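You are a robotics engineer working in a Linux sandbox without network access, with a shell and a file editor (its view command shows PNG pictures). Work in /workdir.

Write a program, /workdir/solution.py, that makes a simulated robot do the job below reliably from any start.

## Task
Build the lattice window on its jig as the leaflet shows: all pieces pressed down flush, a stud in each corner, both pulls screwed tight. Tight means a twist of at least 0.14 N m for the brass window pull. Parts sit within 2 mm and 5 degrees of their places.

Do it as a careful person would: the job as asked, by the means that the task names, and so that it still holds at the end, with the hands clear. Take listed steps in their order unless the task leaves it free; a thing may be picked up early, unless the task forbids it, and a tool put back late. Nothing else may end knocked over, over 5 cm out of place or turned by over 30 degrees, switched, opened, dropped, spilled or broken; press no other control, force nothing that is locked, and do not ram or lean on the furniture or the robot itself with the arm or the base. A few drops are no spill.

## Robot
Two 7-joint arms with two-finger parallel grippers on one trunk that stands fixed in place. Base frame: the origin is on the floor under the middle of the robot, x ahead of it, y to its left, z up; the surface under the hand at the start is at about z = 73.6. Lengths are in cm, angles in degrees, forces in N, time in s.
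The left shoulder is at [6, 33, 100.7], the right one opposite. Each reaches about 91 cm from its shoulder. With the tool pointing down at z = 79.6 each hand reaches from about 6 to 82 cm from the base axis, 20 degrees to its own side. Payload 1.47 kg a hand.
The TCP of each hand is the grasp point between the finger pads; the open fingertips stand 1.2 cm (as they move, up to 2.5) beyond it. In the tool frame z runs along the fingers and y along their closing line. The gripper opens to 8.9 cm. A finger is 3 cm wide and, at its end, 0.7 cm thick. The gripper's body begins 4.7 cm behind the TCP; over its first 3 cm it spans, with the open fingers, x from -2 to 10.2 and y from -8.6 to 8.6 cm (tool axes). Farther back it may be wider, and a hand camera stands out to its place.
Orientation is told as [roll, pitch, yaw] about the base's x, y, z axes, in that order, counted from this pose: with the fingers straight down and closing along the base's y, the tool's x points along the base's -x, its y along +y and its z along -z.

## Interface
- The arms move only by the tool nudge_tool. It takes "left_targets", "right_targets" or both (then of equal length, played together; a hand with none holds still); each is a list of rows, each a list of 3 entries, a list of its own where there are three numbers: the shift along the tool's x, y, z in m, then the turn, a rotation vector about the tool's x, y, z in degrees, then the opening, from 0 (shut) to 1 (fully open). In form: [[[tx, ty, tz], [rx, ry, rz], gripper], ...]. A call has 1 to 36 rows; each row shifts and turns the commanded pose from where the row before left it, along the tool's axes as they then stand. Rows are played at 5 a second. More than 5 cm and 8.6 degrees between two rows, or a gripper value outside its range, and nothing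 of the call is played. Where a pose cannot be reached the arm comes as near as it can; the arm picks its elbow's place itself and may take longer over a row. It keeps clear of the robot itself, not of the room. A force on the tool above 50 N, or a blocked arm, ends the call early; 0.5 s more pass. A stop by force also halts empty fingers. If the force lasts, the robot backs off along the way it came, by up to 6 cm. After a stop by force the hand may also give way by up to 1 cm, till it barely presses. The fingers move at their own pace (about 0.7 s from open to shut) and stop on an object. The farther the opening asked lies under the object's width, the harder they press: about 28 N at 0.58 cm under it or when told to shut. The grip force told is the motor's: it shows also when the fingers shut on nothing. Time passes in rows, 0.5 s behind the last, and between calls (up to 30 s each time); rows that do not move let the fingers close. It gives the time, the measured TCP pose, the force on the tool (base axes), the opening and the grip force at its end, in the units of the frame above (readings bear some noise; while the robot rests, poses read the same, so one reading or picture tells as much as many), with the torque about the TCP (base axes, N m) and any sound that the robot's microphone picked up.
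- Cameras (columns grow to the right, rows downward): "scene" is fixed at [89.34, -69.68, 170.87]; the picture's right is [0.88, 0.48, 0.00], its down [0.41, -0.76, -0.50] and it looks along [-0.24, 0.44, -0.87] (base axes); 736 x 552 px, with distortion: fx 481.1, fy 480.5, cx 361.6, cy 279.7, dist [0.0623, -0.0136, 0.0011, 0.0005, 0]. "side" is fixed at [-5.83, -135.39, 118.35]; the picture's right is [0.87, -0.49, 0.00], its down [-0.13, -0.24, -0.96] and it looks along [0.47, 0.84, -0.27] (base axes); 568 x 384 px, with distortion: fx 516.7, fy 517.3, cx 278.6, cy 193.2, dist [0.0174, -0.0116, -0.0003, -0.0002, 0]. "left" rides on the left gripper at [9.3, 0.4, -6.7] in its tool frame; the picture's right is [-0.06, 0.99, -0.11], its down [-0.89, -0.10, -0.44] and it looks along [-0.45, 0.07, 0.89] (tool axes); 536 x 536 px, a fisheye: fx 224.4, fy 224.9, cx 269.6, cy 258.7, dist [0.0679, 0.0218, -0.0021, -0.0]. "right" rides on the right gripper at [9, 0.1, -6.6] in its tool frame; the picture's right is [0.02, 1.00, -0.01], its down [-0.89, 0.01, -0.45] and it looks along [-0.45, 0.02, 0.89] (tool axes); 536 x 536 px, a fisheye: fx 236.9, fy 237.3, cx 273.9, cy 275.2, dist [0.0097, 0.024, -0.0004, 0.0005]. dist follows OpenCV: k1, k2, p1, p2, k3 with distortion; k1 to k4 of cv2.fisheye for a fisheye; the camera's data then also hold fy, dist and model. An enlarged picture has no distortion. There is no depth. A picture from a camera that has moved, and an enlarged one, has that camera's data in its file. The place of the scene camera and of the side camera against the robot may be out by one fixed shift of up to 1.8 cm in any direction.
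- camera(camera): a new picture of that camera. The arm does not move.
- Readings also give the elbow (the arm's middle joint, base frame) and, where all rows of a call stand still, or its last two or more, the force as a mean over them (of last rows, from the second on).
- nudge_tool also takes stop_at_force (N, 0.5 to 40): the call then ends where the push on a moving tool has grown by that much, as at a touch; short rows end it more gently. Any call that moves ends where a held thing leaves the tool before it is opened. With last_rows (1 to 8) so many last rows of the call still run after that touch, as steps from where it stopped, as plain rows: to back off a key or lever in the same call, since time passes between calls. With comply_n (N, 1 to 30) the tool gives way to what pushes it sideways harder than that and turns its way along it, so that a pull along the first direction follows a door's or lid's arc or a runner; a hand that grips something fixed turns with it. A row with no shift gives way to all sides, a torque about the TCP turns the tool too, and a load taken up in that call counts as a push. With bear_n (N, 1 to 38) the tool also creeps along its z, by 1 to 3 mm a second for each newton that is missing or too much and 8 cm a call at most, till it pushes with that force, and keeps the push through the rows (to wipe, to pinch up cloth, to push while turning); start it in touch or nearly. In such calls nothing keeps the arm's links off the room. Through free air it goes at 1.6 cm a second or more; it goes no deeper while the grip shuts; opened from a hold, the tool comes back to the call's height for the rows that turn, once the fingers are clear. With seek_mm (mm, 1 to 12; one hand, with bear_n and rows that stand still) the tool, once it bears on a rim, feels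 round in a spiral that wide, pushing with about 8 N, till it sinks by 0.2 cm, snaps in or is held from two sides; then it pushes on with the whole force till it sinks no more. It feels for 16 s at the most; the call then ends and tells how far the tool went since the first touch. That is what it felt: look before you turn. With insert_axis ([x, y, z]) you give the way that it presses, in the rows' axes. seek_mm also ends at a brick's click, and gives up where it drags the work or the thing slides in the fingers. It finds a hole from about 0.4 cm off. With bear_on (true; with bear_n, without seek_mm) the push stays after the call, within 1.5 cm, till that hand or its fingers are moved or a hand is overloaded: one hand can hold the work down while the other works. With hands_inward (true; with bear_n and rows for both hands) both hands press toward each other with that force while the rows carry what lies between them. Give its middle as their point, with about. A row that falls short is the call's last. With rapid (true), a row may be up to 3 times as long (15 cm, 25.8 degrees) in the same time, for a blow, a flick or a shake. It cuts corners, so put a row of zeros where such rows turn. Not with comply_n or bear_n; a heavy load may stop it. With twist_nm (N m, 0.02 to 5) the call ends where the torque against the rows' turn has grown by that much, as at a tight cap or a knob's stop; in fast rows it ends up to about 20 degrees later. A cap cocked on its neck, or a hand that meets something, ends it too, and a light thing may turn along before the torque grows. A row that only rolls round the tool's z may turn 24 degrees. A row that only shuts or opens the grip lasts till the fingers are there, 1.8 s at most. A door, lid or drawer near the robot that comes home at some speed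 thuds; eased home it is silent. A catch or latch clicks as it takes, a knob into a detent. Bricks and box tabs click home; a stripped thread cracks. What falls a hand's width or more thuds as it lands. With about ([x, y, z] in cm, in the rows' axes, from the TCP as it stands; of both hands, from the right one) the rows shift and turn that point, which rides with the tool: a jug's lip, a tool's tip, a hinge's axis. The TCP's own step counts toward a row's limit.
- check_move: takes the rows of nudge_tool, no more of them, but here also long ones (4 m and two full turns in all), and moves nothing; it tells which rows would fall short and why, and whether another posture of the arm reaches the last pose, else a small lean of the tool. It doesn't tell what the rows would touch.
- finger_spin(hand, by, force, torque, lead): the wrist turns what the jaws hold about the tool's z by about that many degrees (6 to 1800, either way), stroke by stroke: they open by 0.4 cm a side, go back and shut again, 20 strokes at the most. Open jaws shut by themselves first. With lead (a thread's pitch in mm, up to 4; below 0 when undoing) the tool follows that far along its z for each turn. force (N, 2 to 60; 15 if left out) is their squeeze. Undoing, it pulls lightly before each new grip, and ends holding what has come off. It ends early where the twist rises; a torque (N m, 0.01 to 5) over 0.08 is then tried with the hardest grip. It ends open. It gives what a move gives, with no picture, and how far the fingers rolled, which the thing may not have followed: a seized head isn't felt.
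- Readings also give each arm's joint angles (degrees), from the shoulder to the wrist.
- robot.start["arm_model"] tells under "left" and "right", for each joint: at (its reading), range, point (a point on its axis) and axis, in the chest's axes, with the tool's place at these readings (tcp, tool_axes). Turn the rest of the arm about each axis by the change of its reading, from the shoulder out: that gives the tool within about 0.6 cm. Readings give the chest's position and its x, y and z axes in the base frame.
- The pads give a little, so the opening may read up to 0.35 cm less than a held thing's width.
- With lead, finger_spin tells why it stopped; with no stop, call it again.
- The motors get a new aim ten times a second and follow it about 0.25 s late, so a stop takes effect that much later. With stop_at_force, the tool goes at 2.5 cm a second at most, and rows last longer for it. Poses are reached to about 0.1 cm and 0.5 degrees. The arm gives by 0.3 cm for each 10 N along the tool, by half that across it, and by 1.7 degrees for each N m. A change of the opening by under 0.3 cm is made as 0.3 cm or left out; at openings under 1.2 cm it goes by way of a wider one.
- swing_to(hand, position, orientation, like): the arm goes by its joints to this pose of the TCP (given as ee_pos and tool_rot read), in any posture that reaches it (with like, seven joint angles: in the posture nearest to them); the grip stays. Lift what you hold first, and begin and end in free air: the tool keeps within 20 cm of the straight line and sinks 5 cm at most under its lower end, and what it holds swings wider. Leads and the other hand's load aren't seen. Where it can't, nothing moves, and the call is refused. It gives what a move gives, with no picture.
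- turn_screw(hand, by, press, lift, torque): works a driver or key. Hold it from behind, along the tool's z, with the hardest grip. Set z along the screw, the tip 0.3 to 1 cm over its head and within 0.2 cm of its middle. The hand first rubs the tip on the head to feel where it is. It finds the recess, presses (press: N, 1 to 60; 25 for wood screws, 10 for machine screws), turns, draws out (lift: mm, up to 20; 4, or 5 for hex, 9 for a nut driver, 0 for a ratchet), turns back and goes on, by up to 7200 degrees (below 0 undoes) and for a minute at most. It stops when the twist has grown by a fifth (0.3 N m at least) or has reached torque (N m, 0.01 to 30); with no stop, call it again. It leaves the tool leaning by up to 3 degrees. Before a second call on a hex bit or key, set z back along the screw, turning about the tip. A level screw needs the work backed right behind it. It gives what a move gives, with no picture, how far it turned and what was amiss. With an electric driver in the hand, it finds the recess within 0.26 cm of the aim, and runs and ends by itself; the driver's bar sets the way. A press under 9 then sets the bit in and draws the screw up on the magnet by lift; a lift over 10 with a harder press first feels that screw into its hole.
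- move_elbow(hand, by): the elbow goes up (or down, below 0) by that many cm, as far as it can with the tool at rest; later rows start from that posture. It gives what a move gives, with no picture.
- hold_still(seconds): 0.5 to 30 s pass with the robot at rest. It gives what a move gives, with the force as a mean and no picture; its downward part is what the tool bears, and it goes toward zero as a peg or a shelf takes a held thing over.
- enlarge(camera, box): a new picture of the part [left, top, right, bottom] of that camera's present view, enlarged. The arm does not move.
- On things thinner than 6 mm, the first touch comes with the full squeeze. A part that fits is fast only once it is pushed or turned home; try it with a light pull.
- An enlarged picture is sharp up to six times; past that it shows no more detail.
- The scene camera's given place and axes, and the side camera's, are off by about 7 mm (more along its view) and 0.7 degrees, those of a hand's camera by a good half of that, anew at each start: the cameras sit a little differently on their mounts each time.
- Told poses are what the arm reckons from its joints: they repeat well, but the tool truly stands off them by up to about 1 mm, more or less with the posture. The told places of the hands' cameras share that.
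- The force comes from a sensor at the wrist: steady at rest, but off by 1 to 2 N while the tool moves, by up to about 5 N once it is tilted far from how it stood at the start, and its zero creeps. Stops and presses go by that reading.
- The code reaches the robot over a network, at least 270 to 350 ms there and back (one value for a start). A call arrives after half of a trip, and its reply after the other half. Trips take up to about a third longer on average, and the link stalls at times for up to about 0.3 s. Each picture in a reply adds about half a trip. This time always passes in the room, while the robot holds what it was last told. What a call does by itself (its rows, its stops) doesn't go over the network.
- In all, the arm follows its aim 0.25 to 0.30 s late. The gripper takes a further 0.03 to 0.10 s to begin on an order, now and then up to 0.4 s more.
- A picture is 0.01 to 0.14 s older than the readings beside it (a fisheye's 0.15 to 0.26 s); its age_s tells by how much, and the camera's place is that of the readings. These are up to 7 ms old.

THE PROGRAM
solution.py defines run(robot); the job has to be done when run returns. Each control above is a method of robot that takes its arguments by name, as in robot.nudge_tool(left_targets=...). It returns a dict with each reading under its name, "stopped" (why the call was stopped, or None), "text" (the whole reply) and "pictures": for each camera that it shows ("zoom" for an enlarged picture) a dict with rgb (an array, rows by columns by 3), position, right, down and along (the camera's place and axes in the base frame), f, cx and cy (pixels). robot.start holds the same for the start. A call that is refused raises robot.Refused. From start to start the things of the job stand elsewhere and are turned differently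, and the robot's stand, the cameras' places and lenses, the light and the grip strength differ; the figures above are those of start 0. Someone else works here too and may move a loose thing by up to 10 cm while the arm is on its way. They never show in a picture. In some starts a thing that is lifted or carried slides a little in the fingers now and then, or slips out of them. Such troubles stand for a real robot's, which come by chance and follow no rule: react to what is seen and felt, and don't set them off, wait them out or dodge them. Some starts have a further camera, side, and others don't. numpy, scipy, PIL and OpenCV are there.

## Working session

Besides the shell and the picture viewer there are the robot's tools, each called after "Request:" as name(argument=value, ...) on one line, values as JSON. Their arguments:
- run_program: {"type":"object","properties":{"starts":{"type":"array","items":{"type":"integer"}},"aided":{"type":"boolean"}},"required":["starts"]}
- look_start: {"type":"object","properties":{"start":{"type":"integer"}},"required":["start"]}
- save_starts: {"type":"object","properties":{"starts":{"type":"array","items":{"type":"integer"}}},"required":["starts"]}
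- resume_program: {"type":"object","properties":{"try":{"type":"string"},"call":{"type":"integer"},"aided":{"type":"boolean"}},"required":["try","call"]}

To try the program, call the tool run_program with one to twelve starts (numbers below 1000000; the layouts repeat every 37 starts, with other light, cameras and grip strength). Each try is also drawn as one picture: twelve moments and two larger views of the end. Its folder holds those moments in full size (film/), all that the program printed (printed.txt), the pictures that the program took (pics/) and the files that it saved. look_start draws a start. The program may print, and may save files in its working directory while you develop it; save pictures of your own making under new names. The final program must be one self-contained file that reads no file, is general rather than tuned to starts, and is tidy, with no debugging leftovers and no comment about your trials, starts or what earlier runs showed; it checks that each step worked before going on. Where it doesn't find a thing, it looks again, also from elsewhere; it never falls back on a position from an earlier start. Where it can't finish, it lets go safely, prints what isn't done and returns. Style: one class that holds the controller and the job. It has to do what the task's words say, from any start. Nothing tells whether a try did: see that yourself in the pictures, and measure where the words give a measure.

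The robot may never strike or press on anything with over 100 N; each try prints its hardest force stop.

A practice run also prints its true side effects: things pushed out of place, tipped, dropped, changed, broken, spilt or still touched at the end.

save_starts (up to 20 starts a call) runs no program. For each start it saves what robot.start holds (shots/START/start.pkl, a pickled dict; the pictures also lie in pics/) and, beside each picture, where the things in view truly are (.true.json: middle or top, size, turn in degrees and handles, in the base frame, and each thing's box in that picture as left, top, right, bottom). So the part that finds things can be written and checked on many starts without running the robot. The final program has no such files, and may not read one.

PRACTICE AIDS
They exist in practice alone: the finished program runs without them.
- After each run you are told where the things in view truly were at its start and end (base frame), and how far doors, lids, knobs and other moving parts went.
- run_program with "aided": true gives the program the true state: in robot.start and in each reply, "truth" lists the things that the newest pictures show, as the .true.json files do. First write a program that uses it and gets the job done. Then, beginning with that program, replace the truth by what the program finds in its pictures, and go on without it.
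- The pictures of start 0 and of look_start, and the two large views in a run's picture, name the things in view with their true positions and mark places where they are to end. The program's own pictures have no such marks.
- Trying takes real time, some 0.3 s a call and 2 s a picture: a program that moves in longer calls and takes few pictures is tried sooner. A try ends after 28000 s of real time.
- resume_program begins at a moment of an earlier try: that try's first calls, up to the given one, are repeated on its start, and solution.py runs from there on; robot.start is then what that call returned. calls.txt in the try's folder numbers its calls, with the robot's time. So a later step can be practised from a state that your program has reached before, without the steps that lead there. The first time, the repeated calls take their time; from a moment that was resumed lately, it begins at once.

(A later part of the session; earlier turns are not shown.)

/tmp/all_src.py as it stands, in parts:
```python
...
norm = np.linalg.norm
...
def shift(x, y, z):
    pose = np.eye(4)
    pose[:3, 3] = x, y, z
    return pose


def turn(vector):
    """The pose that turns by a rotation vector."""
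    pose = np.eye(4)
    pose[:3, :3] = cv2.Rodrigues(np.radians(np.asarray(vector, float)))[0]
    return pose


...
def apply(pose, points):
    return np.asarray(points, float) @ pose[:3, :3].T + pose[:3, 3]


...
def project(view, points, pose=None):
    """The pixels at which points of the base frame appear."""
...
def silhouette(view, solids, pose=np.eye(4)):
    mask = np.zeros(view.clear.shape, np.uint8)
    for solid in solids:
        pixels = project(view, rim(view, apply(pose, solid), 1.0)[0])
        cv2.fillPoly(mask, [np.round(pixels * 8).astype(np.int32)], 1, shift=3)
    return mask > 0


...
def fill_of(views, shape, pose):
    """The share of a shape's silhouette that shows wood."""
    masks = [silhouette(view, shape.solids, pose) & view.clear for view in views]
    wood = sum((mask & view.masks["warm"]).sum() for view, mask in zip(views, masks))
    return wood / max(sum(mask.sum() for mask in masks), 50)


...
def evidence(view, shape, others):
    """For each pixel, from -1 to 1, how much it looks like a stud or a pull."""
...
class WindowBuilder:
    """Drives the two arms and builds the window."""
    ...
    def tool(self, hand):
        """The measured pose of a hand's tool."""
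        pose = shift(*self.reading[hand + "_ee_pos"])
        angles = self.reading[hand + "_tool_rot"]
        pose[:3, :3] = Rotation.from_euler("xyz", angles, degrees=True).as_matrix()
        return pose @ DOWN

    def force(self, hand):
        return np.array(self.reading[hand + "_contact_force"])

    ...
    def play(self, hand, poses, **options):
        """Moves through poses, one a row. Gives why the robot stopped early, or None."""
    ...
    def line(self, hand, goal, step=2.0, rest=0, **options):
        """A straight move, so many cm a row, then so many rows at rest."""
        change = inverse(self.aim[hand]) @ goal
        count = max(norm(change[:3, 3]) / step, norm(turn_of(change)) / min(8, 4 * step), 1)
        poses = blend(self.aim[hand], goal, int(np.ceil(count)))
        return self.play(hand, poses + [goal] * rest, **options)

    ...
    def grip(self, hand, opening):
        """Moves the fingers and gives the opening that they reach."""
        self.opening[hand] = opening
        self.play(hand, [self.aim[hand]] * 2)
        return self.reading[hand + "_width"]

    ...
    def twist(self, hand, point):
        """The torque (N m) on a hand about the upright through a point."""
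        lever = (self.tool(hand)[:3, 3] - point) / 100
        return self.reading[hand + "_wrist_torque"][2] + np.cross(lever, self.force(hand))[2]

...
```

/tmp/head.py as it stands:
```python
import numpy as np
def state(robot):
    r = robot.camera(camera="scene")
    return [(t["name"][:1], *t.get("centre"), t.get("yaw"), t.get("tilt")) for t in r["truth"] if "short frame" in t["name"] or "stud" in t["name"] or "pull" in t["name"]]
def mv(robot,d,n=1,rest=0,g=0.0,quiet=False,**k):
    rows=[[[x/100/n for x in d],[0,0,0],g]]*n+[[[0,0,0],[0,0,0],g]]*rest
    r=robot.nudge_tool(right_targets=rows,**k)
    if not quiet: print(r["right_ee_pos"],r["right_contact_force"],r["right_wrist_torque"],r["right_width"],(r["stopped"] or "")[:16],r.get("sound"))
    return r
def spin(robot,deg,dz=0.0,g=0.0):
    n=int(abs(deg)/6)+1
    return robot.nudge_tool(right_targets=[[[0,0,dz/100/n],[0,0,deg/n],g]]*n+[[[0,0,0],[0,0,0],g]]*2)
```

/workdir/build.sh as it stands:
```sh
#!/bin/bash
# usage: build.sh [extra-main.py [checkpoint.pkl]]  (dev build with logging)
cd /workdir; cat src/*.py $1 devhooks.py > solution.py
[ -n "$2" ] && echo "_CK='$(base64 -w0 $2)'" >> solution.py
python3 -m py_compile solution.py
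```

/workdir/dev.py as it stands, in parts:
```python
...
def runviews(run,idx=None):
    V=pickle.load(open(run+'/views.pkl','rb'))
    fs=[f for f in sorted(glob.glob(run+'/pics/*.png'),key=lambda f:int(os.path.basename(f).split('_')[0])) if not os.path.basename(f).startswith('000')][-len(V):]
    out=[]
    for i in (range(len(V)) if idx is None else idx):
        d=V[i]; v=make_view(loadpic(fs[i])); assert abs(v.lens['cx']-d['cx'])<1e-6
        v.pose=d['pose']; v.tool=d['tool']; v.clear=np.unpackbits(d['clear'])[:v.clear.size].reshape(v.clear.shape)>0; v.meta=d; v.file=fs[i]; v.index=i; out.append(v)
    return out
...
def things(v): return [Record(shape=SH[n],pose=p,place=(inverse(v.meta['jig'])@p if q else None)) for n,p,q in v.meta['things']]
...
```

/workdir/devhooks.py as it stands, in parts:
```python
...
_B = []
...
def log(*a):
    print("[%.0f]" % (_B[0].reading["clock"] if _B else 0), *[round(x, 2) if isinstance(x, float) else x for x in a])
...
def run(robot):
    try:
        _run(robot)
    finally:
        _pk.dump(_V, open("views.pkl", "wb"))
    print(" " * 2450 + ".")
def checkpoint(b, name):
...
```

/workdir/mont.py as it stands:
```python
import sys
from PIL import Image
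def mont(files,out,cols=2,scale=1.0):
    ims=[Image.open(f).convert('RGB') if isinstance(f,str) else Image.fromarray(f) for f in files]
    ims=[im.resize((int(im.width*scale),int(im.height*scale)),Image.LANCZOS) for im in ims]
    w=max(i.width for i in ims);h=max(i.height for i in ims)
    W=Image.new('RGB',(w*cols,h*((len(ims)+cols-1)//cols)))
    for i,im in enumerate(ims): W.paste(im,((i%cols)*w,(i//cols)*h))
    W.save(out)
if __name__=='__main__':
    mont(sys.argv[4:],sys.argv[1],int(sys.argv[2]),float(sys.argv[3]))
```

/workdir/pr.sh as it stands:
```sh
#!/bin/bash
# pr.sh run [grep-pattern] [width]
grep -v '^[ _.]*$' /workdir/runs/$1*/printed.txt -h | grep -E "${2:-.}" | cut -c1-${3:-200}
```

Request:
resume_program(try="028_start18", call=517, aided=true)

```text
start 18: the program ran to its end; ended at 1046 s after 30 calls; force stops 0; side effects: lw pull is still touched; picture: runs/036_start18/film.png
truly, at the start (base frame, cm): long frame piece middle [58.3, -35.4, 74.5], turned 179.0 degrees; long frame piece middle [61.8, 25.0, 74.5], turned -4.0 degrees; long lattice bar middle [63.9, 30.9, 74.5], turned 2.0 degrees; long lattice bar middle [65.4, -27.5, 74.5], turned -6.0 degrees; long lattice bar middle [68.8, 49.8, 74.5], turned 34.0 degrees; short frame piece middle [54.8, -41.1, 74.5], turned -175.0 degrees; short frame piece middle [67.1, 35.4, 74.5], turned 177.0 degrees; short lattice bar middle [63.7, -31.6, 74.5], turned 0.0 degrees; short lattice bar middle [57.1, 19.6, 74.5], turned -173.0 degrees; short lattice bar middle [65.8, -18.9, 74.5], turned 4.0 degrees; short lattice bar middle [69.8, -54.0, 74.5], turned -2.0 degrees; short lattice bar middle [59.0, -47.2, 74.5], turned 9.0 degrees; iron corner stud middle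 [44.9, -6.3, 75.1], turned 67.0 degrees; iron corner stud middle [51.5, -21.0, 75.1], turned -79.0 degrees; iron corner stud middle [44.1, -13.2, 75.1], turned -140.0 degrees; iron corner stud middle [43.4, 11.5, 75.1], turned -79.0 degrees
truly, at the end (base frame, cm): long frame piece middle [76.6, -0.7, 75.7], turned -90.0 degrees; long frame piece middle [57.0, -0.7, 75.7], turned -90.0 degrees; long lattice bar middle [62.2, -0.7, 75.7], turned -90.0 degrees; long lattice bar middle [71.4, -0.7, 75.7], turned 90.0 degrees; long lattice bar middle [66.8, -0.7, 75.7], turned -90.0 degrees; short frame piece middle [66.7, -14.6, 75.7], turned 180.0 degrees; short frame piece middle [66.9, 13.1, 75.7], turned 180.0 degrees; short lattice bar middle [66.8, -0.7, 75.7], turned 0.0 degrees; short lattice bar middle [66.9, 8.1, 75.7], turned 180.0 degrees; short lattice bar middle [66.9, 3.7, 75.7], turned 0.0 degrees; short lattice bar middle [66.8, -9.5, 75.7], turned 0.0 degrees; short lattice bar middle [66.8, -5.1, 75.7], turned 0.0 degrees; iron corner stud middle [76.5, -14.6, 76.5], turned 63.0 degrees; iron corner stud middle [57.1, 13.1, 76.5], turned -46.0 degrees; iron corner stud middle [56.9, -14.5, 76.5], turned -167.0 degrees; iron corner stud middle [76.7, 13.0, 76.5], turned -63.0 degrees
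.8, -14.6, 75.7, 180.0, 1), ('s', 66.9, 13.1, 75.7, 180.0, 0), ('i', 76.6, -14.6, 76.5, 63.0, 1), ('i', 57.1, 13.1, 76.5, -46.0, 0), ('i', 57.0, -14.5, 76.5, -167.0, 1), ('b', 66.8, -14.6, 77.7, -141.0, 1)]
[('s', 66.8, -14.5, 75.7, 180.0, 2), ('s', 66.9, 13.1, 75.7, 180.0, 0), ('i', 76.6, -14.6, 76.5, 63.0, 2), ('i', 57.1, 13.1, 76.5, -46.0, 0), ('i', 57.0, -14.5, 76.5, -167.0, 2), ('b', 66.8, -14.6, 77.8, -134.0, 2)]
[66.87, -14.72, 80.67] [-0.5, -0.1, -1.2] [0.08, -0.03, 0.02] 2.6  None
[('s', 66.8, -14.6, 76.1, 180.0, 2), ('s', 66.9, 13.1, 75.7, 180.0, 0), ('i', 76.6, -14.6, 76.9, 63.0, 2), ('i', 57.1, 13.1, 76.5, -46.0, 0), ('i', 57.0, -14.5, 76.8, -167.0, 2), ('b', 66.8, -14.6, 78.2, -134.0, 2)]
[66.86, -14.7, 80.27] [-0.4, -0.1, -0.4] [0.04, 0.04, 0.04] 2.6  None
[('s', 66.8, -14.5, 75.7, -180.0, 2), ('s', 66.9, 13.1, 75.7, 180.0, 0), ('i', 76.6, -14.6, 76.5, 63.0, 2), ('i', 57.1, 13.1, 76.5, -46.0, 0), ('i', 57.0, -14.5, 76.5, -167.0, 2), ('b', 66.8, -14.6, 77.8, -134.0, 2)]
[66.89, -14.73, 80.59] [-1.3, -0.3, -1.8] [0.08, 0.0, 0.0] 2.6  None
[('s', 66.8, -14.6, 76.1, 180.0, 2), ('s', 66.9, 13.1, 75.7, 180.0, 0), ('i', 76.6, -14.6, 76.8, 63.0, 2), ('i', 57.1, 13.1, 76.5, -46.0, 0), ('i', 57.0, -14.5, 76.9, -167.0, 2), ('b', 66.8, -14.7, 78.1, -134.0, 2)]
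[66.87, -14.66, 80.29] [-0.9, -0.2, -0.6] [0.08, -0.01, 0.03] 2.6  None
[('s', 66.7, -14.5, 75.7, 180.0, 0), ('s', 66.9, 13.1, 75.7, 180.0, 0), ('i', 76.5, -14.6, 76.5, 63.0, 0), ('i', 57.1, 13.1, 76.5, -46.0, 0), ('i', 56.9, -14.5, 76.5, -167.0, 0), ('b', 66.7, -14.6, 77.8, -134.0, 0)]
[66.9, -14.69, 80.63] [0.3, -0.4, -1.6] [0.07, -0.01, 0.01] 2.6  None
[('s', 66.7, -14.5, 76.1, 180.0, 0), ('s', 66.9, 13.1, 75.7, 180.0, 0), ('i', 76.5, -14.6, 76.9, 63.0, 0), ('i', 57.1, 13.1, 76.5, -46.0, 0), ('i', 56.9, -14.5, 76.8, -167.0, 0), ('b', 66.7, -14.5, 78.2, -134.0, 0)]
[66.92, -14.68, 80.26] [-0.4, -0.5, -1.5] [0.09, -0.05, 0.01] 2.6  None
[('s', 66.7, -14.6, 75.7, 180.0, 1), ('s', 66.9, 13.1, 75.7, 180.0, 0), ('i', 76.5, -14.6, 76.5, 63.0, 1), ('i', 57.1, 13.1, 76.5, -46.0, 0), ('i', 56.9, -14.5, 76.5, -167.0, 1), ('b', 66.7, -14.6, 77.8, -134.0, 1)]
[66.86, -14.64, 80.61] [0.3, 2.1, -2.0] [0.21, -0.07, 0.02] 2.6  None
[('s', 66.7, -14.6, 76.1, 180.0, 1), ('s', 66.9, 13.1, 75.7, 180.0, 0), ('i', 76.5, -14.6, 76.9, 63.0, 1), ('i', 57.1, 13.1, 76.5, -46.0, 0), ('i', 56.9, -14.5, 76.8, -167.0, 1), ('b', 66.7, -14.6, 78.1, -134.0, 1)]
[66.91, -14.62, 80.27] [0.5, 1.0, -0.5] [0.12, 0.01, 0.02] 2.6  None
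```

```bash
cd /workdir && head -c 900 runs/036_start18/printed.txt; cat /tmp/head.py > solution.py; cat >> solution.py <<'E'
def run(robot):
    mv(robot,[0,0,.35],1,2,quiet=True)
    mv(robot,[0,0,.6],4,2,stop_at_force=4,quiet=True)
    mv(robot,[0,0,0],1,2,g=0.42,quiet=True)
    print(state(robot))
    mv(robot,[0,0,0.35],1,2,g=0.42,quiet=True)
    for k in range(5):
        spin(robot,90 if k==0 else 180,g=0.42)
        mv(robot,[0,0,0],1,2,g=0.0,quiet=True)
        mv(robot,[0,0,-0.15],1,2,g=0.0,quiet=True)
        spin(robot,-180)
        mv(robot,[0,0,-0.3],2,2,g=0.0)
        s=state(robot); print(s[0],s[-1])
        if s[0][3]<75.85: break
        mv(robot,[0,0,0.45],2,2,g=0.0,stop_at_force=4,quiet=True)
        mv(robot,[0,0,0],1,2,g=0.42,quiet=True)
E
```

```text
[66.89, -14.66, 81.27] [-0.1, -0.3, -0.6] [0.06, -0.01, 0.02] 2.6  None
[66.91, -14.62, 80.66] [-0.1, -0.6, -0.2] [0.1, -0.02, 0.01] 2.6  None
[('s', 66.8, -14.5, 75.7, 180.0, 0), ('s', 66.9, 13.1, 75.7, 180.0, 0), ('i', 76.6, -14.6, 76.5, 81.0, 0), ('i', 57.1, 13.1, 76.5, -46.0, 0), ('i', 57.0, -14.5, 76.5, -154.0, 0), ('b', 66.8, -14.6, 78.1, -135.0, 0)]
[66.91, -14.61, 80.67] [-0.1, -0.2, -0.1] [0.05, -0.02, 0.02] 3.75  None
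[('s', 66.8, -14.5, 75.7, 180.0, 0), ('s', 66.9, 13.1, 75.7, 180.0, 0), ('i', 76.6, -14.6, 76.5, 61.0, 0), ('i', 57.1, 13.1, 76.5, -46.0, 0), ('i', 57.0, -14.5, 76.5, -158.0, 0), ('b', 66.8, -14.5, 77.7, -137.0, 0)]
[('s', 66.8, -14.5, 75.7, 180.0, 0), ('s', 66.9, 13.1, 75.7, 180.0, 0), ('i', 76.6, -14.6, 76.5, 61.0, 0), ('i', 57.1, 13.1, 76.5, -46.0, 0), ('i', 57.0, -14.5, 76.5, -158.0, 0), ('b', 66.8, -14.5, 77.7, -137.0, 0)]
[66.9, -14.64, 80.28] [-0.2, -0.5, -
```

Request:
resume_program(try="028_start18", call=517, aided=true)

```text
start 18: the program ran to its end; ended at 1128 s after 45 calls; force stops 0; side effects: none; picture: runs/037_start18/film.png
truly, at the start (base frame, cm): long frame piece middle [58.3, -35.4, 74.5], turned 179.0 degrees; long frame piece middle [61.8, 25.0, 74.5], turned -4.0 degrees; long lattice bar middle [63.9, 30.9, 74.5], turned 2.0 degrees; long lattice bar middle [65.4, -27.5, 74.5], turned -6.0 degrees; long lattice bar middle [68.8, 49.8, 74.5], turned 34.0 degrees; short frame piece middle [54.8, -41.1, 74.5], turned -175.0 degrees; short frame piece middle [67.1, 35.4, 74.5], turned 177.0 degrees; short lattice bar middle [63.7, -31.6, 74.5], turned 0.0 degrees; short lattice bar middle [57.1, 19.6, 74.5], turned -173.0 degrees; short lattice bar middle [65.8, -18.9, 74.5], turned 4.0 degrees; short lattice bar middle [69.8, -54.0, 74.5], turned -2.0 degrees; short lattice bar middle [59.0, -47.2, 74.5], turned 9.0 degrees; iron corner stud middle [44.9, -6.3, 75.1], turned 67.0 degrees; iron corner stud middle [51.5, -21.0, 75.1], turned -79.0 degrees; iron corner stud middle [44.1, -13.2, 75.1], turned -140.0 degrees; iron corner stud middle [43.4, 11.5, 75.1], turned -79.0 degrees
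truly, at the end (base frame, cm): long frame piece middle [76.6, -0.7, 75.7], turned -90.0 degrees; long frame piece middle [57.0, -0.7, 75.7], turned -90.0 degrees; long lattice bar middle [62.2, -0.7, 75.7], turned -90.0 degrees; long lattice bar middle [71.4, -0.7, 75.7], turned 90.0 degrees; long lattice bar middle [66.8, -0.7, 75.7], turned -90.0 degrees; short frame piece middle [66.8, -14.5, 75.7], turned 180.0 degrees; short frame piece middle [66.9, 13.1, 75.7], turned 180.0 degrees; short lattice bar middle [66.8, -0.7, 75.7], turned 0.0 degrees; short lattice bar middle [66.9, 8.1, 75.7], turned 180.0 degrees; short lattice bar middle [66.9, 3.7, 75.7], turned 0.0 degrees; short lattice bar middle [66.8, -9.5, 75.7], turned 0.0 degrees; short lattice bar middle [66.8, -5.1, 75.7], turned 0.0 degrees; iron corner stud middle [76.6, -14.5, 76.5], turned 80.0 degrees; iron corner stud middle [57.1, 13.1, 76.5], turned -46.0 degrees; iron corner stud middle [57.0, -14.5, 76.5], turned -144.0 degrees; brass window pull middle [66.8, -14.5, 77.7], turned -143.0 degrees
[('s', 66.8, -14.5, 75.7, 180.0, 0), ('s', 66.9, 13.1, 75.7, 180.0, 0), ('i', 76.5, -14.6, 76.5, 85.0, 0), ('i', 57.1, 13.1, 76.5, -46.0, 0), ('i', 57.0, -14.5, 76.5, -159.0, 0), ('b', 66.8, -14.5, 77.7, -146.0, 0)]
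[66.85, -14.71, 80.72] [-0.5, -0.4, -1.2] [0.08, -0.03, -0.1] 2.48  None
('s', 66.8, -14.5, 76.2, -180.0, 4) ('b', 66.8, -14.7, 78.2, -142.0, 4)
[66.89, -14.71, 80.66] [-0.3, -0.4, -1.8] [0.1, -0.01, -0.12] 2.48  None
('s', 66.8, -14.5, 76.1, -180.0, 1) ('b', 66.8, -14.6, 78.2, -142.0, 1)
[66.84, -14.7, 80.68] [-0.1, -0.4, -1.3] [0.08, 0.01, -0.1] 2.48  None
('s', 66.8, -14.5, 76.1, -180.0, 4) ('b', 66.8, -14.7, 78.2, -142.0, 4)
[66.9, -14.71, 80.8] [-0.4, -1.3, -1.1] [0.12, -0.05, -0.05] 2.48  None
('s', 66.8, -14.6, 76.2, -180.0, 2) ('b', 66.8, -14.6, 78.3, -142.0, 2)
[66.91, -14.73, 80.69] [-0.4, -1.0, -1.0] [0.1, -0.05, -0.1] 2.48  None
('s', 66.8, -14.5, 76.1, -180.0, 3) ('b', 66.8, -14.6, 78.2, -142.0, 3)
```

```bash
cd /workdir && for d in runs/019* runs/022* runs/025* runs/026*; do grep -v '^[ .]*$' $d/printed.txt | awk -v d=$(basename $d) '/take pull/{t=$4" "$5$6$7$8} /closed/{w=$3} /in hand/{h=$0} /hole/{ho=$0} /lowered/{l=$0; s=""} /SOUGHT/{s=s" S"} /\] screw /{sub(/.*lowered/,"",l); print d, t, w, l, s}'; done | cut -c1-130
```

```text
019_start1 left (150,5,0,0.75, 2.66  [-0.03  0.02  0.49] of 0.8 [-0.1, -0.1, 0.7] 
019_start1 right (165,0,0,0.75, 2.63  [ 0.01 -0.01  0.5 ] of 0.8 [0.3, -0.1, 0.6] 
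019_start2 right (240,0,0,0.75, 2.67  [0.05 0.01 0.39] of 0.8 [0.4, -0.8, 0.2] 
019_start2 right (0,-55,0,0.3, 2.49  [ 0.05 -0.04  0.82] of 0.78 [2.4, 1.1, 2.5]  S
022_start0 right (180,55,0,0.3, 2.48  [ 0.04 -0.03  0.38] of 0.78 [-0.4, -0.5, 0.6] 
022_start0 right (0,-55,0,0.3, 2.48  [0.02 0.02 0.48] of 0.78 [-0.6, -1.0, 0.2] 
022_start4 right (90,0,0,0.75, 2.69  [0.04 0.05 0.49] of 0.8 [-0.1, 0.1, 0.1] 
022_start4 left (150,5,0,0.75, 2.6  [0.01 0.03 0.24] of 0.8 [-1.6, 0.5, -0.2] 
022_start4 left (150,5,0,0.75, 2.48  [ 0.04 -0.01  0.98] of 0.8 [-2.2, 0.2, -1.1]  S
022_start5 left (135,0,0,0.75, 2.64  [ 0.01 -0.03  0.12] of 0.8 [0.7, -0.1, 0.1] 
022_start5 right (120,0,0,0.75, 2.64  [0.08 0.03 0.42] of 0.8 [0.1, -0.4, 0.3] 
022_start6 left (135,5,0,0.75, 2.48  [-0.02  0.03  0.15] of 0.8 [0.1, 0.3, -0.2] 
022_start6 left (0,-55,0,0.3, 2.52  [-0.01  0.06  0.43] of 0.78 [-0.2, 0.1, 0.2] 
025_start10 left (150,0,0,0.75, 2.47  [0.05 0.04 0.5 ] of 0.8 [0.7, -1.0, 0.7] 
025_start10 right (240,5,0,0.75, 2.6  [0.06 0.03 0.35] of 0.8 [0.1, -1.1, 0.4] 
025_start11 right (225,0,0,0.75, 2.69  [0.06 0.   0.49] of 0.8 [0.4, 0.1, -1.0] 
025_start11 left (135,0,0,0.75, 2.52  [-0.03  0.04  0.45] of 0.8 [0.2, -0.5, 0.7] 
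025_start12 left (135,0,0,0.75, 2.48  [ 0.03 -0.04  0.7 ] of 0.8 [-0.5, 0.3, 0.5]  S
025_start12 left (0,-55,0,0.3, 2.52  [ 0.01 -0.06  0.7 ] of 0.78 [-0.5, -0.2, 0.7]  S
025_start13 right (210,0,0,0.75, 2.52  [-0.03 -0.03  0.57] of 0.8 [0.4, 0.0, -0.6]  S
025_start13 right (0,-55,0,0.3, 2.48  [-0.06  0.04  0.41] of 0.78 [0.3, 2.3, -2.6] 
025_start3 left (135,0,0,0.75, 2.48  [0.03 0.02 0.41] of 0.8 [1.0, 0.5, 1.1] 
025_start3 right (225,0,0,0.75, 2.48  [0.02 0.02 0.35] of 0.8 [0.1, 1.3, 0.2] 
025_start7 right (195,0,0,0.75, 2.59  [0.06 0.07 0.41] of 0.8 [-0.4, 0.5, 0.9] 
025_start7 left (150,0,0,0.75, 2.66  [0.05 0.03 0.52] of 0.8 [-0.7, -0.3, 0.5] 
025_start8 right (210,0,0,0.75, 2.48  [-0.    0.07  0.48] of 0.8 [0.1, 0.8, 1.0] 
025_start8 left (90,5,0.9,0.75, 2.66  [-0.   -0.04  0.56] of 0.8 [0.4, -1.5, 0.7]  S
026_start14 right (225,0,0,0.75, 2.6  [-0.01 -0.04  0.72] of 0.8 [0.6, 1.6, 0.0]  S
026_start14 left (135,0,0,0.75, 2.48  [0.04 0.03 0.57] of 0.8 [0.0, 0.4, -0.2]  S
026_start15 right (180,0,0,0.75, 2.69  [-0.    0.02  0.39] of 0.8 [0.4, 0.1, 0.0] 
026_start15 right (0,-55,0,0.3, 2.49  [ 0.01 -0.04  0.78] of 0.78 [-0.6, -0.2, 0.4]  S
026_start16 left (135,0,0,0.75, 2.49  [-0.    0.03  0.46] of 0.8 [-0.7, 0.3, -0.7] 
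026_start16 right (210,0,0,0.75, 2.67  [0.03 0.08 0.41] of 0.8 [-0.8, 0.7, 0.9] 
026_start17 right (165,0,0,0.75, 2.52  [0.02 0.06 0.71] of 0.8 [1.2, 0.2, 0.8]  S S
026_start17 left (150,0,0,0.75, 2.67  [-0.03  0.05  0.57] of 0.8 [0.3, 0.1, 0.6]  S
026_start18 right (180,0,0,0.75, 2.6  [0.05 0.03 0.55] of 0.8 [-0.9, 0.4, -1.2]  S
026_start18 right (180,15,0,0.75, 2.67  [ 0.01  0.01 -0.04] of 0.8 [-0.2, -0.5, -0.4] 
026_start19 left (135,0,0,0.75, 2.67  [0.02 0.06 0.39] of 0.8 [0.2, 0.1, 0.1] 
026_start19 right (225,0,0,0.75, 2.67  [-0.02  0.07  0.48] of 0.8 [0.0, 2.0, 0.1] 
026_start41 right (210,0,0,0.75, 2.6  [0.03 0.06 0.46] of 0.8 [-0.3, 0.5, 0.0] 
026_start41 right (90,10,0,0.75, 2.69  [0.01 0.03 0.44] of 0.8 [-1.2, -0.4, 0.3] 
026_start42 right (225,0,0,0.75, 2.5  [-0.03  0.07  0.47] of 0.8 [-1.2, 0.1, -0.7] 
026_start42 left (135,0,0,0.75, 2.62  [0.02 0.02 0.68] of 0.8 [0.8, 0.9, 0.1]  S
026_start43 left (135,0,0,0.75, 2.48  [0.03 0.03 0.51] of 0.8 [-0.5, -0.3, 0.2] 
026_start43 left (0,-55,0,0.3, 2.48  [-0.02 -0.02  0.43] of 0.78 [-0.8, 0.2, 0.3] 
026_start9 left (120,0,0,0.75, 2.6  [ 0.07 -0.04  0.33] of 0.8 [0.4, 0.1, 0.4] 
026_start9 right (165,0,0,0.75, 2.55  [ 0.02 -0.03  0.44] of 0.8 [-0.8, 0.4, 1.1] 
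```

```bash
cd /workdir
grep -h "  hole" runs/02[2-6]*/printed.txt | awk '{s=$(NF-2); print (s<0.6?"low":"ok")}' | sort | uniq -c; grep "  hole" runs/02[2-6]*/printed.txt | awk '$(NF-2)<0.75' | cut -c1-100
cat > t11.py <<'E'
from dev import *
import re,sys
for run in sorted(glob.glob('runs/02[56]_*')):
    txt=open(run+'/printed.txt').read()
    for first in [int(x) for x in re.findall(r'survey missing .* views (\d+)',txt)][1:5]:
        vs=runviews(run,range(first,first+10))
        th=things(vs[-1]); built=[t for t in th if t.place is not None]
        if not built: continue
        jig=vs[-1].meta['jig']
        vs=sorted(vs,key=lambda v:norm((v.pose-jig)[:2,3]))[:2]
        f=[fill_of(vs,t.shape,t.pose) for t in built if not t.shape.turned]
        out=[]
        for t in built:
            if t.shape.turned:
                oth=[o for o in th if o is not t]; a=b=0
                for v in vs:
                    m=silhouette(v,t.shape.solids[-1:],t.pose)&v.clear
                    a+=(evidence(v,t.shape,oth)[m]>0).sum(); b+=m.sum()
                out.append((t.shape.name[0],round(a/max(b,1),2),int(b)))
        print(run[5:],first,len(f),np.sort(f)[:3],out)
E
python3 t11.py 2>&1 | sed 's/np.float64//g' | cut -c1-200
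```

```text
      6 low
    150 ok
runs/022_start0/printed.txt:[1080]   hole [0. 0. 0.] 0.0 view 99
runs/022_start4/printed.txt:[2232]   hole [ 0.06 -0.22 -0.  ] 0.2 view 267
runs/022_start4/printed.txt:[2370]   hole [-0.01  0.02  0.  ] 0.2 view 283
runs/025_start8/printed.txt:[247]   hole [0. 0. 0.] 0.0 view 42
runs/026_start14/printed.txt:[1258]   hole [0. 0. 0.] 0.0 view 150
runs/026_start18/printed.txt:[1230]   hole [0. 0. 0.] 0.0 view 88
025_start11 70 7 [0.96 0.98 0.98] []
025_start11 91 9 [0.96 0.98 0.99] []
025_start11 135 12 [0.94 0.95 0.97] [('p', (0.96), 708), ('s', (0.82), 331), ('s', (0.76), 356), ('s', (0.8), 431), ('s', (0.74), 288)]
025_start13 56 4 [0.95 0.98 0.99] []
025_start13 92 11 [0.96 0.98 0.98] []
025_start13 123 12 [0.94 0.95 0.96] [('s', (0.73), 411), ('s', (0.72), 400), ('s', (0.67), 320), ('s', (0.74), 94)]
025_start13 138 12 [0.94 0.96 0.97] [('s', (0.74), 462), ('s', (0.75), 400), ('s', (0.67), 317), ('s', (0.69), 194)]
025_start8 95 12 [0.96 0.96 0.98] [('s', (0.77), 663), ('s', (0.74), 568), ('s', (0.74), 642), ('s', (0.77), 630)]
025_start9 43 1 [0.95] []
025_start9 59 1 [0.97] []
025_start9 74 1 [0.97] []
025_start9 87 1 [0.88] []
026_start14 71 2 [0.95 0.99] []
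026_start14 117 10 [0.97 0.98 0.99] []
026_start14 151 12 [0.86 0.95 0.97] [('s', (0.52), 364), ('s', (0.59), 172)]
026_start15 58 2 [0.95 0.99] []
026_start15 79 4 [0.97 0.97 0.99] []
026_start15 109 9 [0.96 0.97 0.98] []
026_start16 54 2 [0.94 0.99] []
026_start17 65 9 [0.96 0.98 0.98] []
026_start18 89 12 [0.41 0.93 0.95] [('p', (0.97), 1027), ('s', (0.12), 493), ('s', (0.1), 368), ('s', (0.74), 562), ('s', (0.66), 408)]
026_start18 116 12 [0.36 0.77 0.94] [('p', (0.97), 955), ('s', (0.09), 421), ('s', (0.0), 33), ('s', (0.75), 489), ('s', (0.41), 71)]
026_start18 146 12 [0.37 0.93 0.96] [('p', (0.98), 987), ('s', (0.11), 541), ('s', (0.0), 90), ('s', (0.76), 510), ('s', (0.38), 68)]
026_start18 170 12 [0.41 0.92 0.94] [('p', (0.97), 1028), ('s', (0.08), 467), ('s', (0.09), 361), ('s', (0.76), 540), ('s', (0.65), 388)]
026_start19 63 6 [0.95 0.97 0.98] []
026_start19 78 6 [0.85 0.96 0.98] []
026_start19 106 9 [0.96 0.98 0.98] []
026_start19 139 12 [0.93 0.94 0.96] [('s', (0.75), 350), ('s', (0.83), 639), ('s', (0.77), 273)]
026_start43 115 12 [0.95 0.96 0.98] [('p', (0.96), 1536), ('s', (0.81), 801), ('s', (0.76), 405), ('s', (0.85), 407), ('s', (0.77), 584)]
```

```bash
cd /workdir && ./pr.sh 026_start41 . 200 | tail -16 | cut -c1-170; awk '$2>1560' runs/026_start41/calls.txt | awk '{printf "%s:%s ", $1, $2}'; echo; grep -h -A3 "\] screw " runs/0{19,22,25,26}*/printed.txt | grep -E "screw|press" | awk '/screw /{printf "\n%s %s %s ",$3,$4,$5} /screwed/{printf "%s %s ",$3,$4} /press/{for(i=1;i<NF;i++) if($i=="proud") printf "%s",$(i+1)}' | sort -k4 -n | awk '{printf "%s | ", $0}'
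```

```text
[1093]   lowered [0.03 0.06 0.46] of 0.8 [-0.3, 0.5, 0.0]
[1097] screw right 0.0 180
[1266]   screwed 1077.3 0.46
[1274]   press right [  0.  -13.8   4.1] pitch 0.0 proud 0.01 [-1.4, -0.6, 0.6] None
[1276] move pull 1.31 from [ 74.98 -28.41  76.4 ] [0. 0. 1.] to [70.77  3.62 76.27] [0. 0. 1.] 0 4.2
[1276] take pull right (90, 10, 0, 0.75, 0.42) 3.7
[1291]   closed  2.69 [ 0.04 -0.05 -0.01]
[1304]   in hand [0.03 0.01 0.01] [-0.07 -0.79 -0.  ] 0.27
[1304]   hole [-0.   -0.04  0.  ] 1.0 view 94
[1316]   lowered [0.01 0.03 0.44] of 0.8 [-1.2, -0.4, 0.3]
[1319] screw right 18.0 90
[1502]   realign [-0.21 -0.13  0.04]
[1634]   screwed 799.96 0.26
[1642]   press right [ 0.  13.8  4.1] pitch 20.0 proud 0.09 [-1.3, -1.9, 0.4] None
[1644]   press right [ 0.  13.8  4.1] pitch 20.0 proud 0.09 [-1.9, -2.2, 2.7] None
The window is built.
703:1560.9 704:1562.4 705:1564.0 706:1565.7 707:1567.2 708:1568.8 709:1572.6 710:1574.1 711:1575.7 712:1584.8 713:1586.4 714:1590.1 715:1591.7 716:1596.7 717:1598.2 718:1599.8 719:1601.4 720:1603.0 721:1604.6 722:1606.1 723:1607.6 724:1609.2 725:1610.7 726:1612.3 727:1613.9 728:1615.4 729:1616.9 730:1618.5 731:1620.0 732:1621.6 733:1623.2 734:1624.7 735:1626.3 736:1627.9 737:1629.4 738:1631.0 739:1632.6 740:1633.9 741:1635.2 742:1637.0 743:1638.7 744:1641.5 745:1643.9 746:1645.2 747:1649.6 748:1651.5 749:1653.1 750:1655.1 
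 | left 10.0 90 152.52 0.28 -0.01 | left 0.0 180 540.0 0.0  | right 18.0 90 799.96 0.26 0.09 | left 10.0 90 900.0 0.0  | right 10.0 90 916.65 0.31 0.02 | right 0.0 180 1060.5 0.26 -0.0 | right 0.0 180 1070.8 0.4 0.0 | left 0.0 180 1072.4 0.4 0.01 | right 0.0 180 1072.9 0.44 0.04 | right 0.0 180 1075.2 0.3 0.03 | right 0.0 180 1077.3 0.46 0.01 | left 0.0 180 1077.9 0.26 0.03 | right 0.0 180 1078.5 0.44 -0.01 | left 0.0 180 1078.6 0.3 0.01 | right 0.0 180 1078.7 0.46 0.02 | left 0.0 180 1079.2 0.34 0.02 | left 0.0 180 1079.6 0.48 -0.01 | left 0.0 180 1079.7 0.36 0.01 | left 0.0 180 1079.7 0.37 0.01 | left 0.0 180 1079.8 0.5 0.0 | left 0.0 180 1080.4 0.26 0.02 | right 0.0 180 1080.7 0.44 0.01 | left 0.0 180 1081.1 0.27 0.01 | left 0.0 180 1081.5 0.47 -0.02 | right 0.0 180 1081.6 0.4 0.01 | left 0.0 180 1083.3 0.32 -0.0 | right 0.0 180 1083.7 0.4 0.02 | left 0.0 180 1084.0 0.31 0.0 | left 0.0 180 1088.1 0.35 -0.0 | left 0.0 180 1088.7 0.4 0.02 | right 0.0 180 1089.3 0.39 0.03 | right 0.0 180 1090.1 0.44 0.02 | right 0.0 180 1091.1 0.29 0.02 | right 0.0 180 1092.7 0.29 -0.0 | left 0.0 180 1095.8 0.3 0.05 | left 0.0 180 1097.4 0.3 0.0 | left 0.0 180 1097.7 0.41 0.01 | right 0.0 180 1097.71 0.27 0.01 | right 0.0 180 1098.9 0.41 -0.01 | right 10.0 90 1100.64 0.35 0.02 | right 0.0 180 1104.0 0.29 0.01 | left 10.0 90 1105.42 0.3 0.01 | right 0.0 180 1106.31 0.31 0.03 | right 0.0 180 1107.9 0.44 0.02 | right 0.0 180 1108.6 0.38 0.01 | right 0.0 180 1109.4 0.51 -0.02 | left 10.0 90 1414.36 0.26 0.01 | 
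```

```bash
cd /workdir && ./pr.sh 026_start14 . 200 | awk -F'[][]' '($2>=100 && $2<=187) || ($2>=1180 && $2<=1480)' | cut -c1-150 | grep -v "in hand"
```

```text
[112] inspect pull [58.52 -6.5   3.54] [0. 0. 1.] 0.95 views 17
[127] inspect pull [67.6   8.9   3.62] [0. 0. 1.] 0.93 views 20
[140] inspect stud [ 48.2  -14.54   1.91] [0. 0. 1.] 0.93 views 23
[150] inspect stud [ 65.96 -14.33   1.96] [0. 0. 1.] 0.91 views 26
[160] inspect stud [43.85 -5.77  1.91] [0. 0. 1.] 0.92 views 29
[174] inspect stud [48.18  8.56  2.53] [0. 0. 1.] 0.29 views 32
[186] inspect stud [ 33.25 -23.84   3.28] [-0.49 -0.18 -0.85] 0.43 views 35
[186] survey missing [('stud', 1)] views 7
[1199]   closed  1.6 [-0.04  0.05 -0.03]
[1208]   hole [-0.05 -0.03  0.  ] 1.0 view 147
[1216]   lowered [-0.04  0.03  0.03] of 1.23 [0.1, 1.3, 0.4]
[1224]   press right [-9.8  13.8   3.25] pitch 0.0 proud -0.12 [0.1, 1.0, 1.6] None
[1226] move stud 6.93 from [43.85 -5.77 76.02] [0. 0. 1.] to [ 75.32 -10.71  75.61] [0. 0. 1.] 0.18 3.3
[1226] take stud left (180, 50, -0.9, 0.08, 0.32) 3.3
[1251]   closed  1.6 [0.   0.03 0.02]
[1258]   hole [0. 0. 0.] 0.0 view 150
[1266]   lowered [0.03 0.1  1.11] of 1.32 [0.2, 1.0, -0.1]
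[1270]   SOUGHT [0.03 0.1  1.11] [-0.06  0.1  -0.26] it sank an [-0.1 -0.2  0.7]
[1279]   press left [  9.8  -13.8    3.25] pitch 38.0 proud -0.38 [0.4, 0.8, 0.2] None
[1280] SETBACK 1 
[1312] leaflet 0.4 85.31 -8.08 5.25
[1317]   realign [-0.16  0.13  0.17]
[1325] inspect pull [46.28 -1.72  3.77] [0. 0. 1.] 0.77 views 161
[1334] inspect pull [45.63  3.19  3.77] [0. 0. 1.] 0.77 views 164
[1345] inspect stud [ 75.27 -10.78   3.31] [0. 0. 1.] 0.9 views 167
[1345] survey missing [] views 151
[1345] LODGED stud -0.06 -0.07 -0.3
[1352]   press right [  9.8  -13.8    3.25] pitch 10.0 proud -0.13 [-0.2, 1.9, 0.5] None
[1353] move stud 19.16 from [48.65 10.21 74.81] [-0.44  0.9   0.  ] to [ 62.84 -20.45  74.72] [0. 1. 0.] 0 4.7
[1353] take stud right ('askew', 190, 0, 0, 0.6, 0.36) 4.1
[1358]   seen [0.13 0.05 0.  ] [-0.  0.  0.] 0.6 True
[1364]   seen [-0.04 -0.03  0.  ] [-0.  0.  0.] 0.51 True
[1368]   closed  2.92 [-0.    0.03  0.02]
[1380]   lowered [0.1  0.02 0.09] of 1.5 [0.4, 1.8, 1.0]
[1392] inspect stud [ 62.78 -18.43   0.66] [ 0.    1.   -0.04] 0.93 views 172
[1392] move stud 16.36 from [ 62.78 -18.43  74.83] [ 0.    1.   -0.04] to [ 70.84 -18.19  74.72] [-1.  0.  0.] 0 3.3
[1392] take stud right (0, -90, 0, 0.6, 0.36) 3.3
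[1409]   closed  1.56 [-0.02  0.02 -0.05]
[1421]   lowered [0.01 0.06 0.05] of 1.5 [0.6, 1.8, 0.9]
[1433] inspect stud [ 68.72 -18.17   0.66] [-1.    0.   -0.02] 0.94 views 177
[1433] move stud 7.62 from [ 68.72 -18.17  74.82] [-1.    0.   -0.02] to [74.13 16.87 76.37] [0. 0. 1.] 0.94 3.3
[1433] take stud left (0, -30, -0.9, 0.08, 0.42) 3.3
[1443]   seen [-0.05  0.24  0.  ] [-0. -0. -0.] 0.95 False
[1457]   closed  1.56 [-0.03  0.05 -0.02]
[1465]   hole [-0.09 -0.13 -0.  ] 1.0 view 182
[1473]   lowered [ 0.05 -0.    0.4 ] of 0.56 [0.6, 0.8, 0.2]
[1479]   SOUGHT [ 0.05 -0.    0.4 ] [-0.24  0.26 -0.35] it sank an [ 0.3 -0.2  0.4]
```

```bash
cd /workdir && grep -l "screwed 916\|screwed 1414" runs/02*/printed.txt; cat > x_tw.py <<'E'

def run(robot):
    b = WindowBuilder(robot); _B.append(b)
    hand="right"; b.opening[hand]=3.7
    t=b.tool(hand); log(t[:3,3], b.reading["right_tool_rot"], b.reading["right_width"])
    axis=apply(t,[0,0,1.8]); log("axis",axis)
    def tr():
        camera = b.tool(hand) @ b.mount[hand]
        u,v=project(b.lens[hand],axis,camera).astype(int).tolist()
        r=robot.enlarge(camera=hand,box=[u-60,v-60,u+60,v+60]); log([x for x in r["truth"] if "pull" in x["name"]])
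    tr()
    start=t
    def turned_by(angle): return shift(*axis) @ turn(-angle * Z) @ shift(*-axis) @ start
    for stroke in range(4):
        idle=b.twist(hand,axis); w=b.grip(hand,0.0); out=[]
        for a in range(3,91,3):
            b.play(hand,[turned_by(a)]*3); out.append(b.twist(hand,axis)-idle)
            if out[-1]>0.4: break
        log(w,np.array(out),b.force(hand),b.reading["right_width"])
        b.grip(hand,3.7); tr()
        if out[-1]>0.4: break
        b.play(hand,[turned_by(x) for x in np.linspace(90,0,13)]+[start])
E
./build.sh x_tw.py
```

```text
runs/022_start0/printed.txt
runs/025_start12/printed.txt
```

Request:
resume_program(try="026_start41", call=714, aided=true)

```text
start 41: the program ran to its end; ended at 1797 s after 133 calls; force stops 0; side effects: none; picture: runs/038_start41/film.png
truly, at the start (base frame, cm): long frame piece middle [71.9, 9.9, 74.9], turned -9.0 degrees; long frame piece middle [77.6, 37.0, 74.9], turned 23.0 degrees; long lattice bar middle [70.1, 15.2, 74.9], turned 171.0 degrees; long lattice bar middle [69.3, 25.9, 74.9], turned -13.0 degrees; long lattice bar middle [67.5, -50.0, 74.9], turned 171.0 degrees; short frame piece middle [60.7, -29.5, 74.9], turned 172.0 degrees; short frame piece middle [64.0, 21.2, 74.9], turned -1.0 degrees; short lattice bar middle [64.8, -40.4, 74.9], turned -5.0 degrees; short lattice bar middle [65.9, -43.9, 74.9], turned -4.0 degrees; short lattice bar middle [61.1, -35.3, 74.9], turned -174.0 degrees; short lattice bar middle [65.4, -53.1, 74.9], turned -11.0 degrees; short lattice bar middle [54.5, -64.9, 74.9], turned -164.0 degrees; iron corner stud middle [57.3, -6.0, 75.5], turned -7.0 degrees; iron corner stud middle [52.1, 9.5, 75.5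], turned -136.0 degrees; iron corner stud middle [47.7, 3.4, 75.5], turned 20.0 degrees; iron corner stud middle [48.0, -12.5, 75.5], turned 0.0 degrees
truly, at the end (base frame, cm): long frame piece middle [80.0, -10.7, 76.1], turned 88.0 degrees; long frame piece middle [60.4, -9.8, 76.1], turned -92.0 degrees; long lattice bar middle [74.8, -10.4, 76.1], turned -92.0 degrees; long lattice bar middle [65.6, -10.0, 76.1], turned -92.0 degrees; long lattice bar middle [70.2, -10.2, 76.1], turned -92.0 degrees; short frame piece middle [69.7, -24.0, 76.1], turned 177.0 degrees; short frame piece middle [70.8, 3.6, 76.1], turned -3.0 degrees; short lattice bar middle [70.4, -5.8, 76.1], turned -3.0 degrees; short lattice bar middle [70.2, -10.2, 76.1], turned -2.0 degrees; short lattice bar middle [70.6, -1.4, 76.1], turned 178.0 degrees; short lattice bar middle [70.0, -14.6, 76.1], turned -3.0 degrees; short lattice bar middle [69.8, -19.0, 76.1], turned 178.0 degrees; iron corner stud middle [80.6, 3.1, 76.9], turned -30.0 degrees; iron corner stud middle [59.9, -23.6, 76.9], turned -174.0 degrees; iron corner stud middle [61.0, 4.0, 76.9], turned 7.0 degrees; iron corner stud middle [79.5, -24.4, 76.9], turned -12.0 degrees
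0.36 0.38 0.47] [ 1.9 -3.6  0.1] 2.48
[1796] []
                                                                                                                                                                                                                                                                                                                                                                                                                                                                                                                                                                                                                                                                                                                                                                                                                                                                                                                                                                                                                                                                                                                                                                                                                                                                                                                                                                                                                                                                                                                                                                                                                                                                                                                                                                                                                                                                                                                                                                                                                                                                                                                                                                                                                                                                                                                                                                                                                                                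                                                                                                  .
```

```bash
cd /workdir && ./pr.sh 038 . 400; grep -B3 -A2 -h "screwed 916\|screwed 1414" runs/02*/printed.txt | cut -c1-130
```

```text
[1590] [70.42  3.07 80.53] [-0.3, 18.0, -109.7] 3.68
[1590] axis [70.6   3.6  78.82]
[1590] []
[1640] 2.6 [0.05 0.05 0.04 0.09 0.07 0.09 0.1  0.1  0.1  0.13 0.13 0.13 0.13 0.15 0.16 0.18 0.19 0.18 0.2  0.21 0.2  0.22 0.2  0.22 0.24 0.25 0.25 0.25 0.25 0.24] [ 2.5 -2.2 -0.2] 2.6
[1642] []
[1694] 2.55 [-0.    0.03  0.02  0.03  0.06  0.03  0.07  0.06  0.08  0.08  0.09  0.1   0.11  0.1   0.13  0.14  0.12  0.15  0.14  0.15  0.15  0.16  0.18  0.19  0.19  0.19  0.2   0.2   0.24  0.2 ] [ 2.8 -2.4  0.2] 2.53
[1696] []
[1748] 2.48 [0.02 0.05 0.04 0.02 0.04 0.05 0.07 0.09 0.07 0.11 0.09 0.09 0.1  0.11 0.15 0.13 0.14 0.14 0.16 0.18 0.18 0.21 0.19 0.22 0.18 0.17 0.18 0.21 0.21 0.2 ] [ 2.7 -2.2 -0.1] 2.48
[1750] []
[1795] 2.48 [0.05 0.03 0.05 0.06 0.06 0.07 0.08 0.07 0.07 0.1  0.08 0.09 0.1  0.13 0.12 0.15 0.16 0.2  0.23 0.29 0.33 0.36 0.36 0.38 0.47] [ 1.9 -3.6  0.1] 2.48
[1796] []
[1080]   hole [0. 0. 0.] 0.0 view 99
[1086]   lowered [ 0.04 -0.03  0.38] of 0.78 [-0.4, -0.5, 0.6]
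[1089] screw right 10.0 90
[1231]   screwed 916.65 0.31
[1239]   press right [ 0.  13.8  4.1] pitch 10.0 proud 0.02 [-1.4, -1.1, 1.4] None
[1240] move pull 23.14 from [52.87 -9.66 74.35] [-0. -0. -1.] to [59.82 17.34 76.03] [-0.   -0.96 -0.28] 0.41 4.2
--
[1372]   SOUGHT [ 0.01 -0.06  0.7 ] [0.33 0.3  0.28] it sank and bears again, or is
[1374] screw left 10.0 90
[1512]   STOP the pose is out of reach [66.67 -5.82  6.61] [-0.44 -0.91 -0.14]
[1637]   screwed 1414.36 0.26
[1644]   press left [  0.  -13.8   4.1] pitch 10.0 proud 0.01 [-0.7, 0.3, 1.5] None
The window is built.
```

```bash
cd /workdir && sed -i 's/    print(" " \* 2450 + ".")/    print(" " * 2450 + ".") if len(_V) > 30 else None/' devhooks.py && cat > x_tw.py <<'E'

def run(robot):
    b = WindowBuilder(robot); _B.append(b)
    hand="right"; b.opening[hand]=3.7
    t=b.tool(hand)
    axis=apply(t,[0,0,1.8])
    start=t
    def turned_by(angle): return shift(*axis) @ turn(-angle * Z) @ shift(*-axis) @ start
    for op in (3.7,0.0):
        w=b.grip(hand,op)
        for a in range(0,91,30):
            b.line(hand,turned_by(a),0.75,rest=3); log(op,a,b.twist(hand,axis),b.force(hand),b.reading["right_wrist_torque"])
        b.grip(hand,3.7); log("opened",b.twist(hand,axis),b.force(hand),b.reading["right_wrist_torque"])
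        b.play(hand,[turned_by(x) for x in np.linspace(90,0,13)]+[start])
E
./build.sh x_tw.py
```

```text
(no output)
```

Request:
resume_program(try="026_start41", call=714, aided=true)

```text
start 41: the program ran to its end; ended at 1631 s after 16 calls; force stops 0; side effects: none; picture: runs/039_start41/film.png
truly, at the start (base frame, cm): long frame piece middle [71.9, 9.9, 74.9], turned -9.0 degrees; long frame piece middle [77.6, 37.0, 74.9], turned 23.0 degrees; long lattice bar middle [70.1, 15.2, 74.9], turned 171.0 degrees; long lattice bar middle [69.3, 25.9, 74.9], turned -13.0 degrees; long lattice bar middle [67.5, -50.0, 74.9], turned 171.0 degrees; short frame piece middle [60.7, -29.5, 74.9], turned 172.0 degrees; short frame piece middle [64.0, 21.2, 74.9], turned -1.0 degrees; short lattice bar middle [64.8, -40.4, 74.9], turned -5.0 degrees; short lattice bar middle [65.9, -43.9, 74.9], turned -4.0 degrees; short lattice bar middle [61.1, -35.3, 74.9], turned -174.0 degrees; short lattice bar middle [65.4, -53.1, 74.9], turned -11.0 degrees; short lattice bar middle [54.5, -64.9, 74.9], turned -164.0 degrees; iron corner stud middle [57.3, -6.0, 75.5], turned -7.0 degrees; iron corner stud middle [52.1, 9.5, 75.5], turned -136.0 degrees; iron corner stud middle [47.7, 3.4, 75.5], turned 20.0 degrees; iron corner stud middle [48.0, -12.5, 75.5], turned 0.0 degrees
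truly, at the end (base frame, cm): long frame piece middle [80.0, -10.7, 76.1], turned 88.0 degrees; long frame piece middle [60.4, -9.8, 76.1], turned -92.0 degrees; long lattice bar middle [74.8, -10.4, 76.1], turned -92.0 degrees; long lattice bar middle [65.6, -10.0, 76.1], turned -92.0 degrees; long lattice bar middle [70.2, -10.2, 76.1], turned -92.0 degrees; short frame piece middle [69.7, -24.0, 76.1], turned 177.0 degrees; short frame piece middle [70.8, 3.6, 76.1], turned -2.0 degrees; short lattice bar middle [70.4, -5.8, 76.1], turned -3.0 degrees; short lattice bar middle [70.2, -10.2, 76.1], turned -2.0 degrees; short lattice bar middle [70.6, -1.4, 76.1], turned 178.0 degrees; short lattice bar middle [70.0, -14.6, 76.1], turned -2.0 degrees; short lattice bar middle [69.8, -19.0, 76.1], turned 178.0 degrees; iron corner stud middle [80.6, 3.1, 76.9], turned -29.0 degrees; iron corner stud middle [59.9, -23.6, 76.9], turned -174.0 degrees; iron corner stud middle [61.0, 4.0, 76.9], turned 8.0 degrees; iron corner stud middle [79.5, -24.4, 76.9], turned -12.0 degrees
[1594] 3.7 0 -0.14 [-2.1 -0.6  0. ] [0.04, -0.3, -0.13]
[1598] 3.7 30 -0.07 [-1.9 -1.   0.2] [0.1, -0.25, -0.07]
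[1602] 3.7 60 0.03 [-1.6 -1.3 -0.8] [0.16, -0.26, 0.02]
[1605] 3.7 90 0.05 [-1.2 -1.2 -0.5] [0.14, -0.18, 0.04]
[1607] opened 0.06 [-1.4 -1.4 -0.4] [0.17, -0.19, 0.05]
[1614] 0.0 0 -0.09 [ 1.5 -0.8 -0.1] [0.02, -0.25, -0.1]
[1618] 0.0 30 -0.03 [ 2.2 -1.5 -0.3] [0.12, -0.39, -0.04]
[1621] 0.0 60 0.04 [ 1.8 -3.1 -0.2] [0.13, -0.28, 0.03]
[1625] 0.0 90 0.09 [ 2.9 -3.1 -0.1] [0.16, -0.24, 0.09]
[1627] opened 0.06 [-1.  -1.6 -0.2] [0.2, -0.13, 0.05]
```

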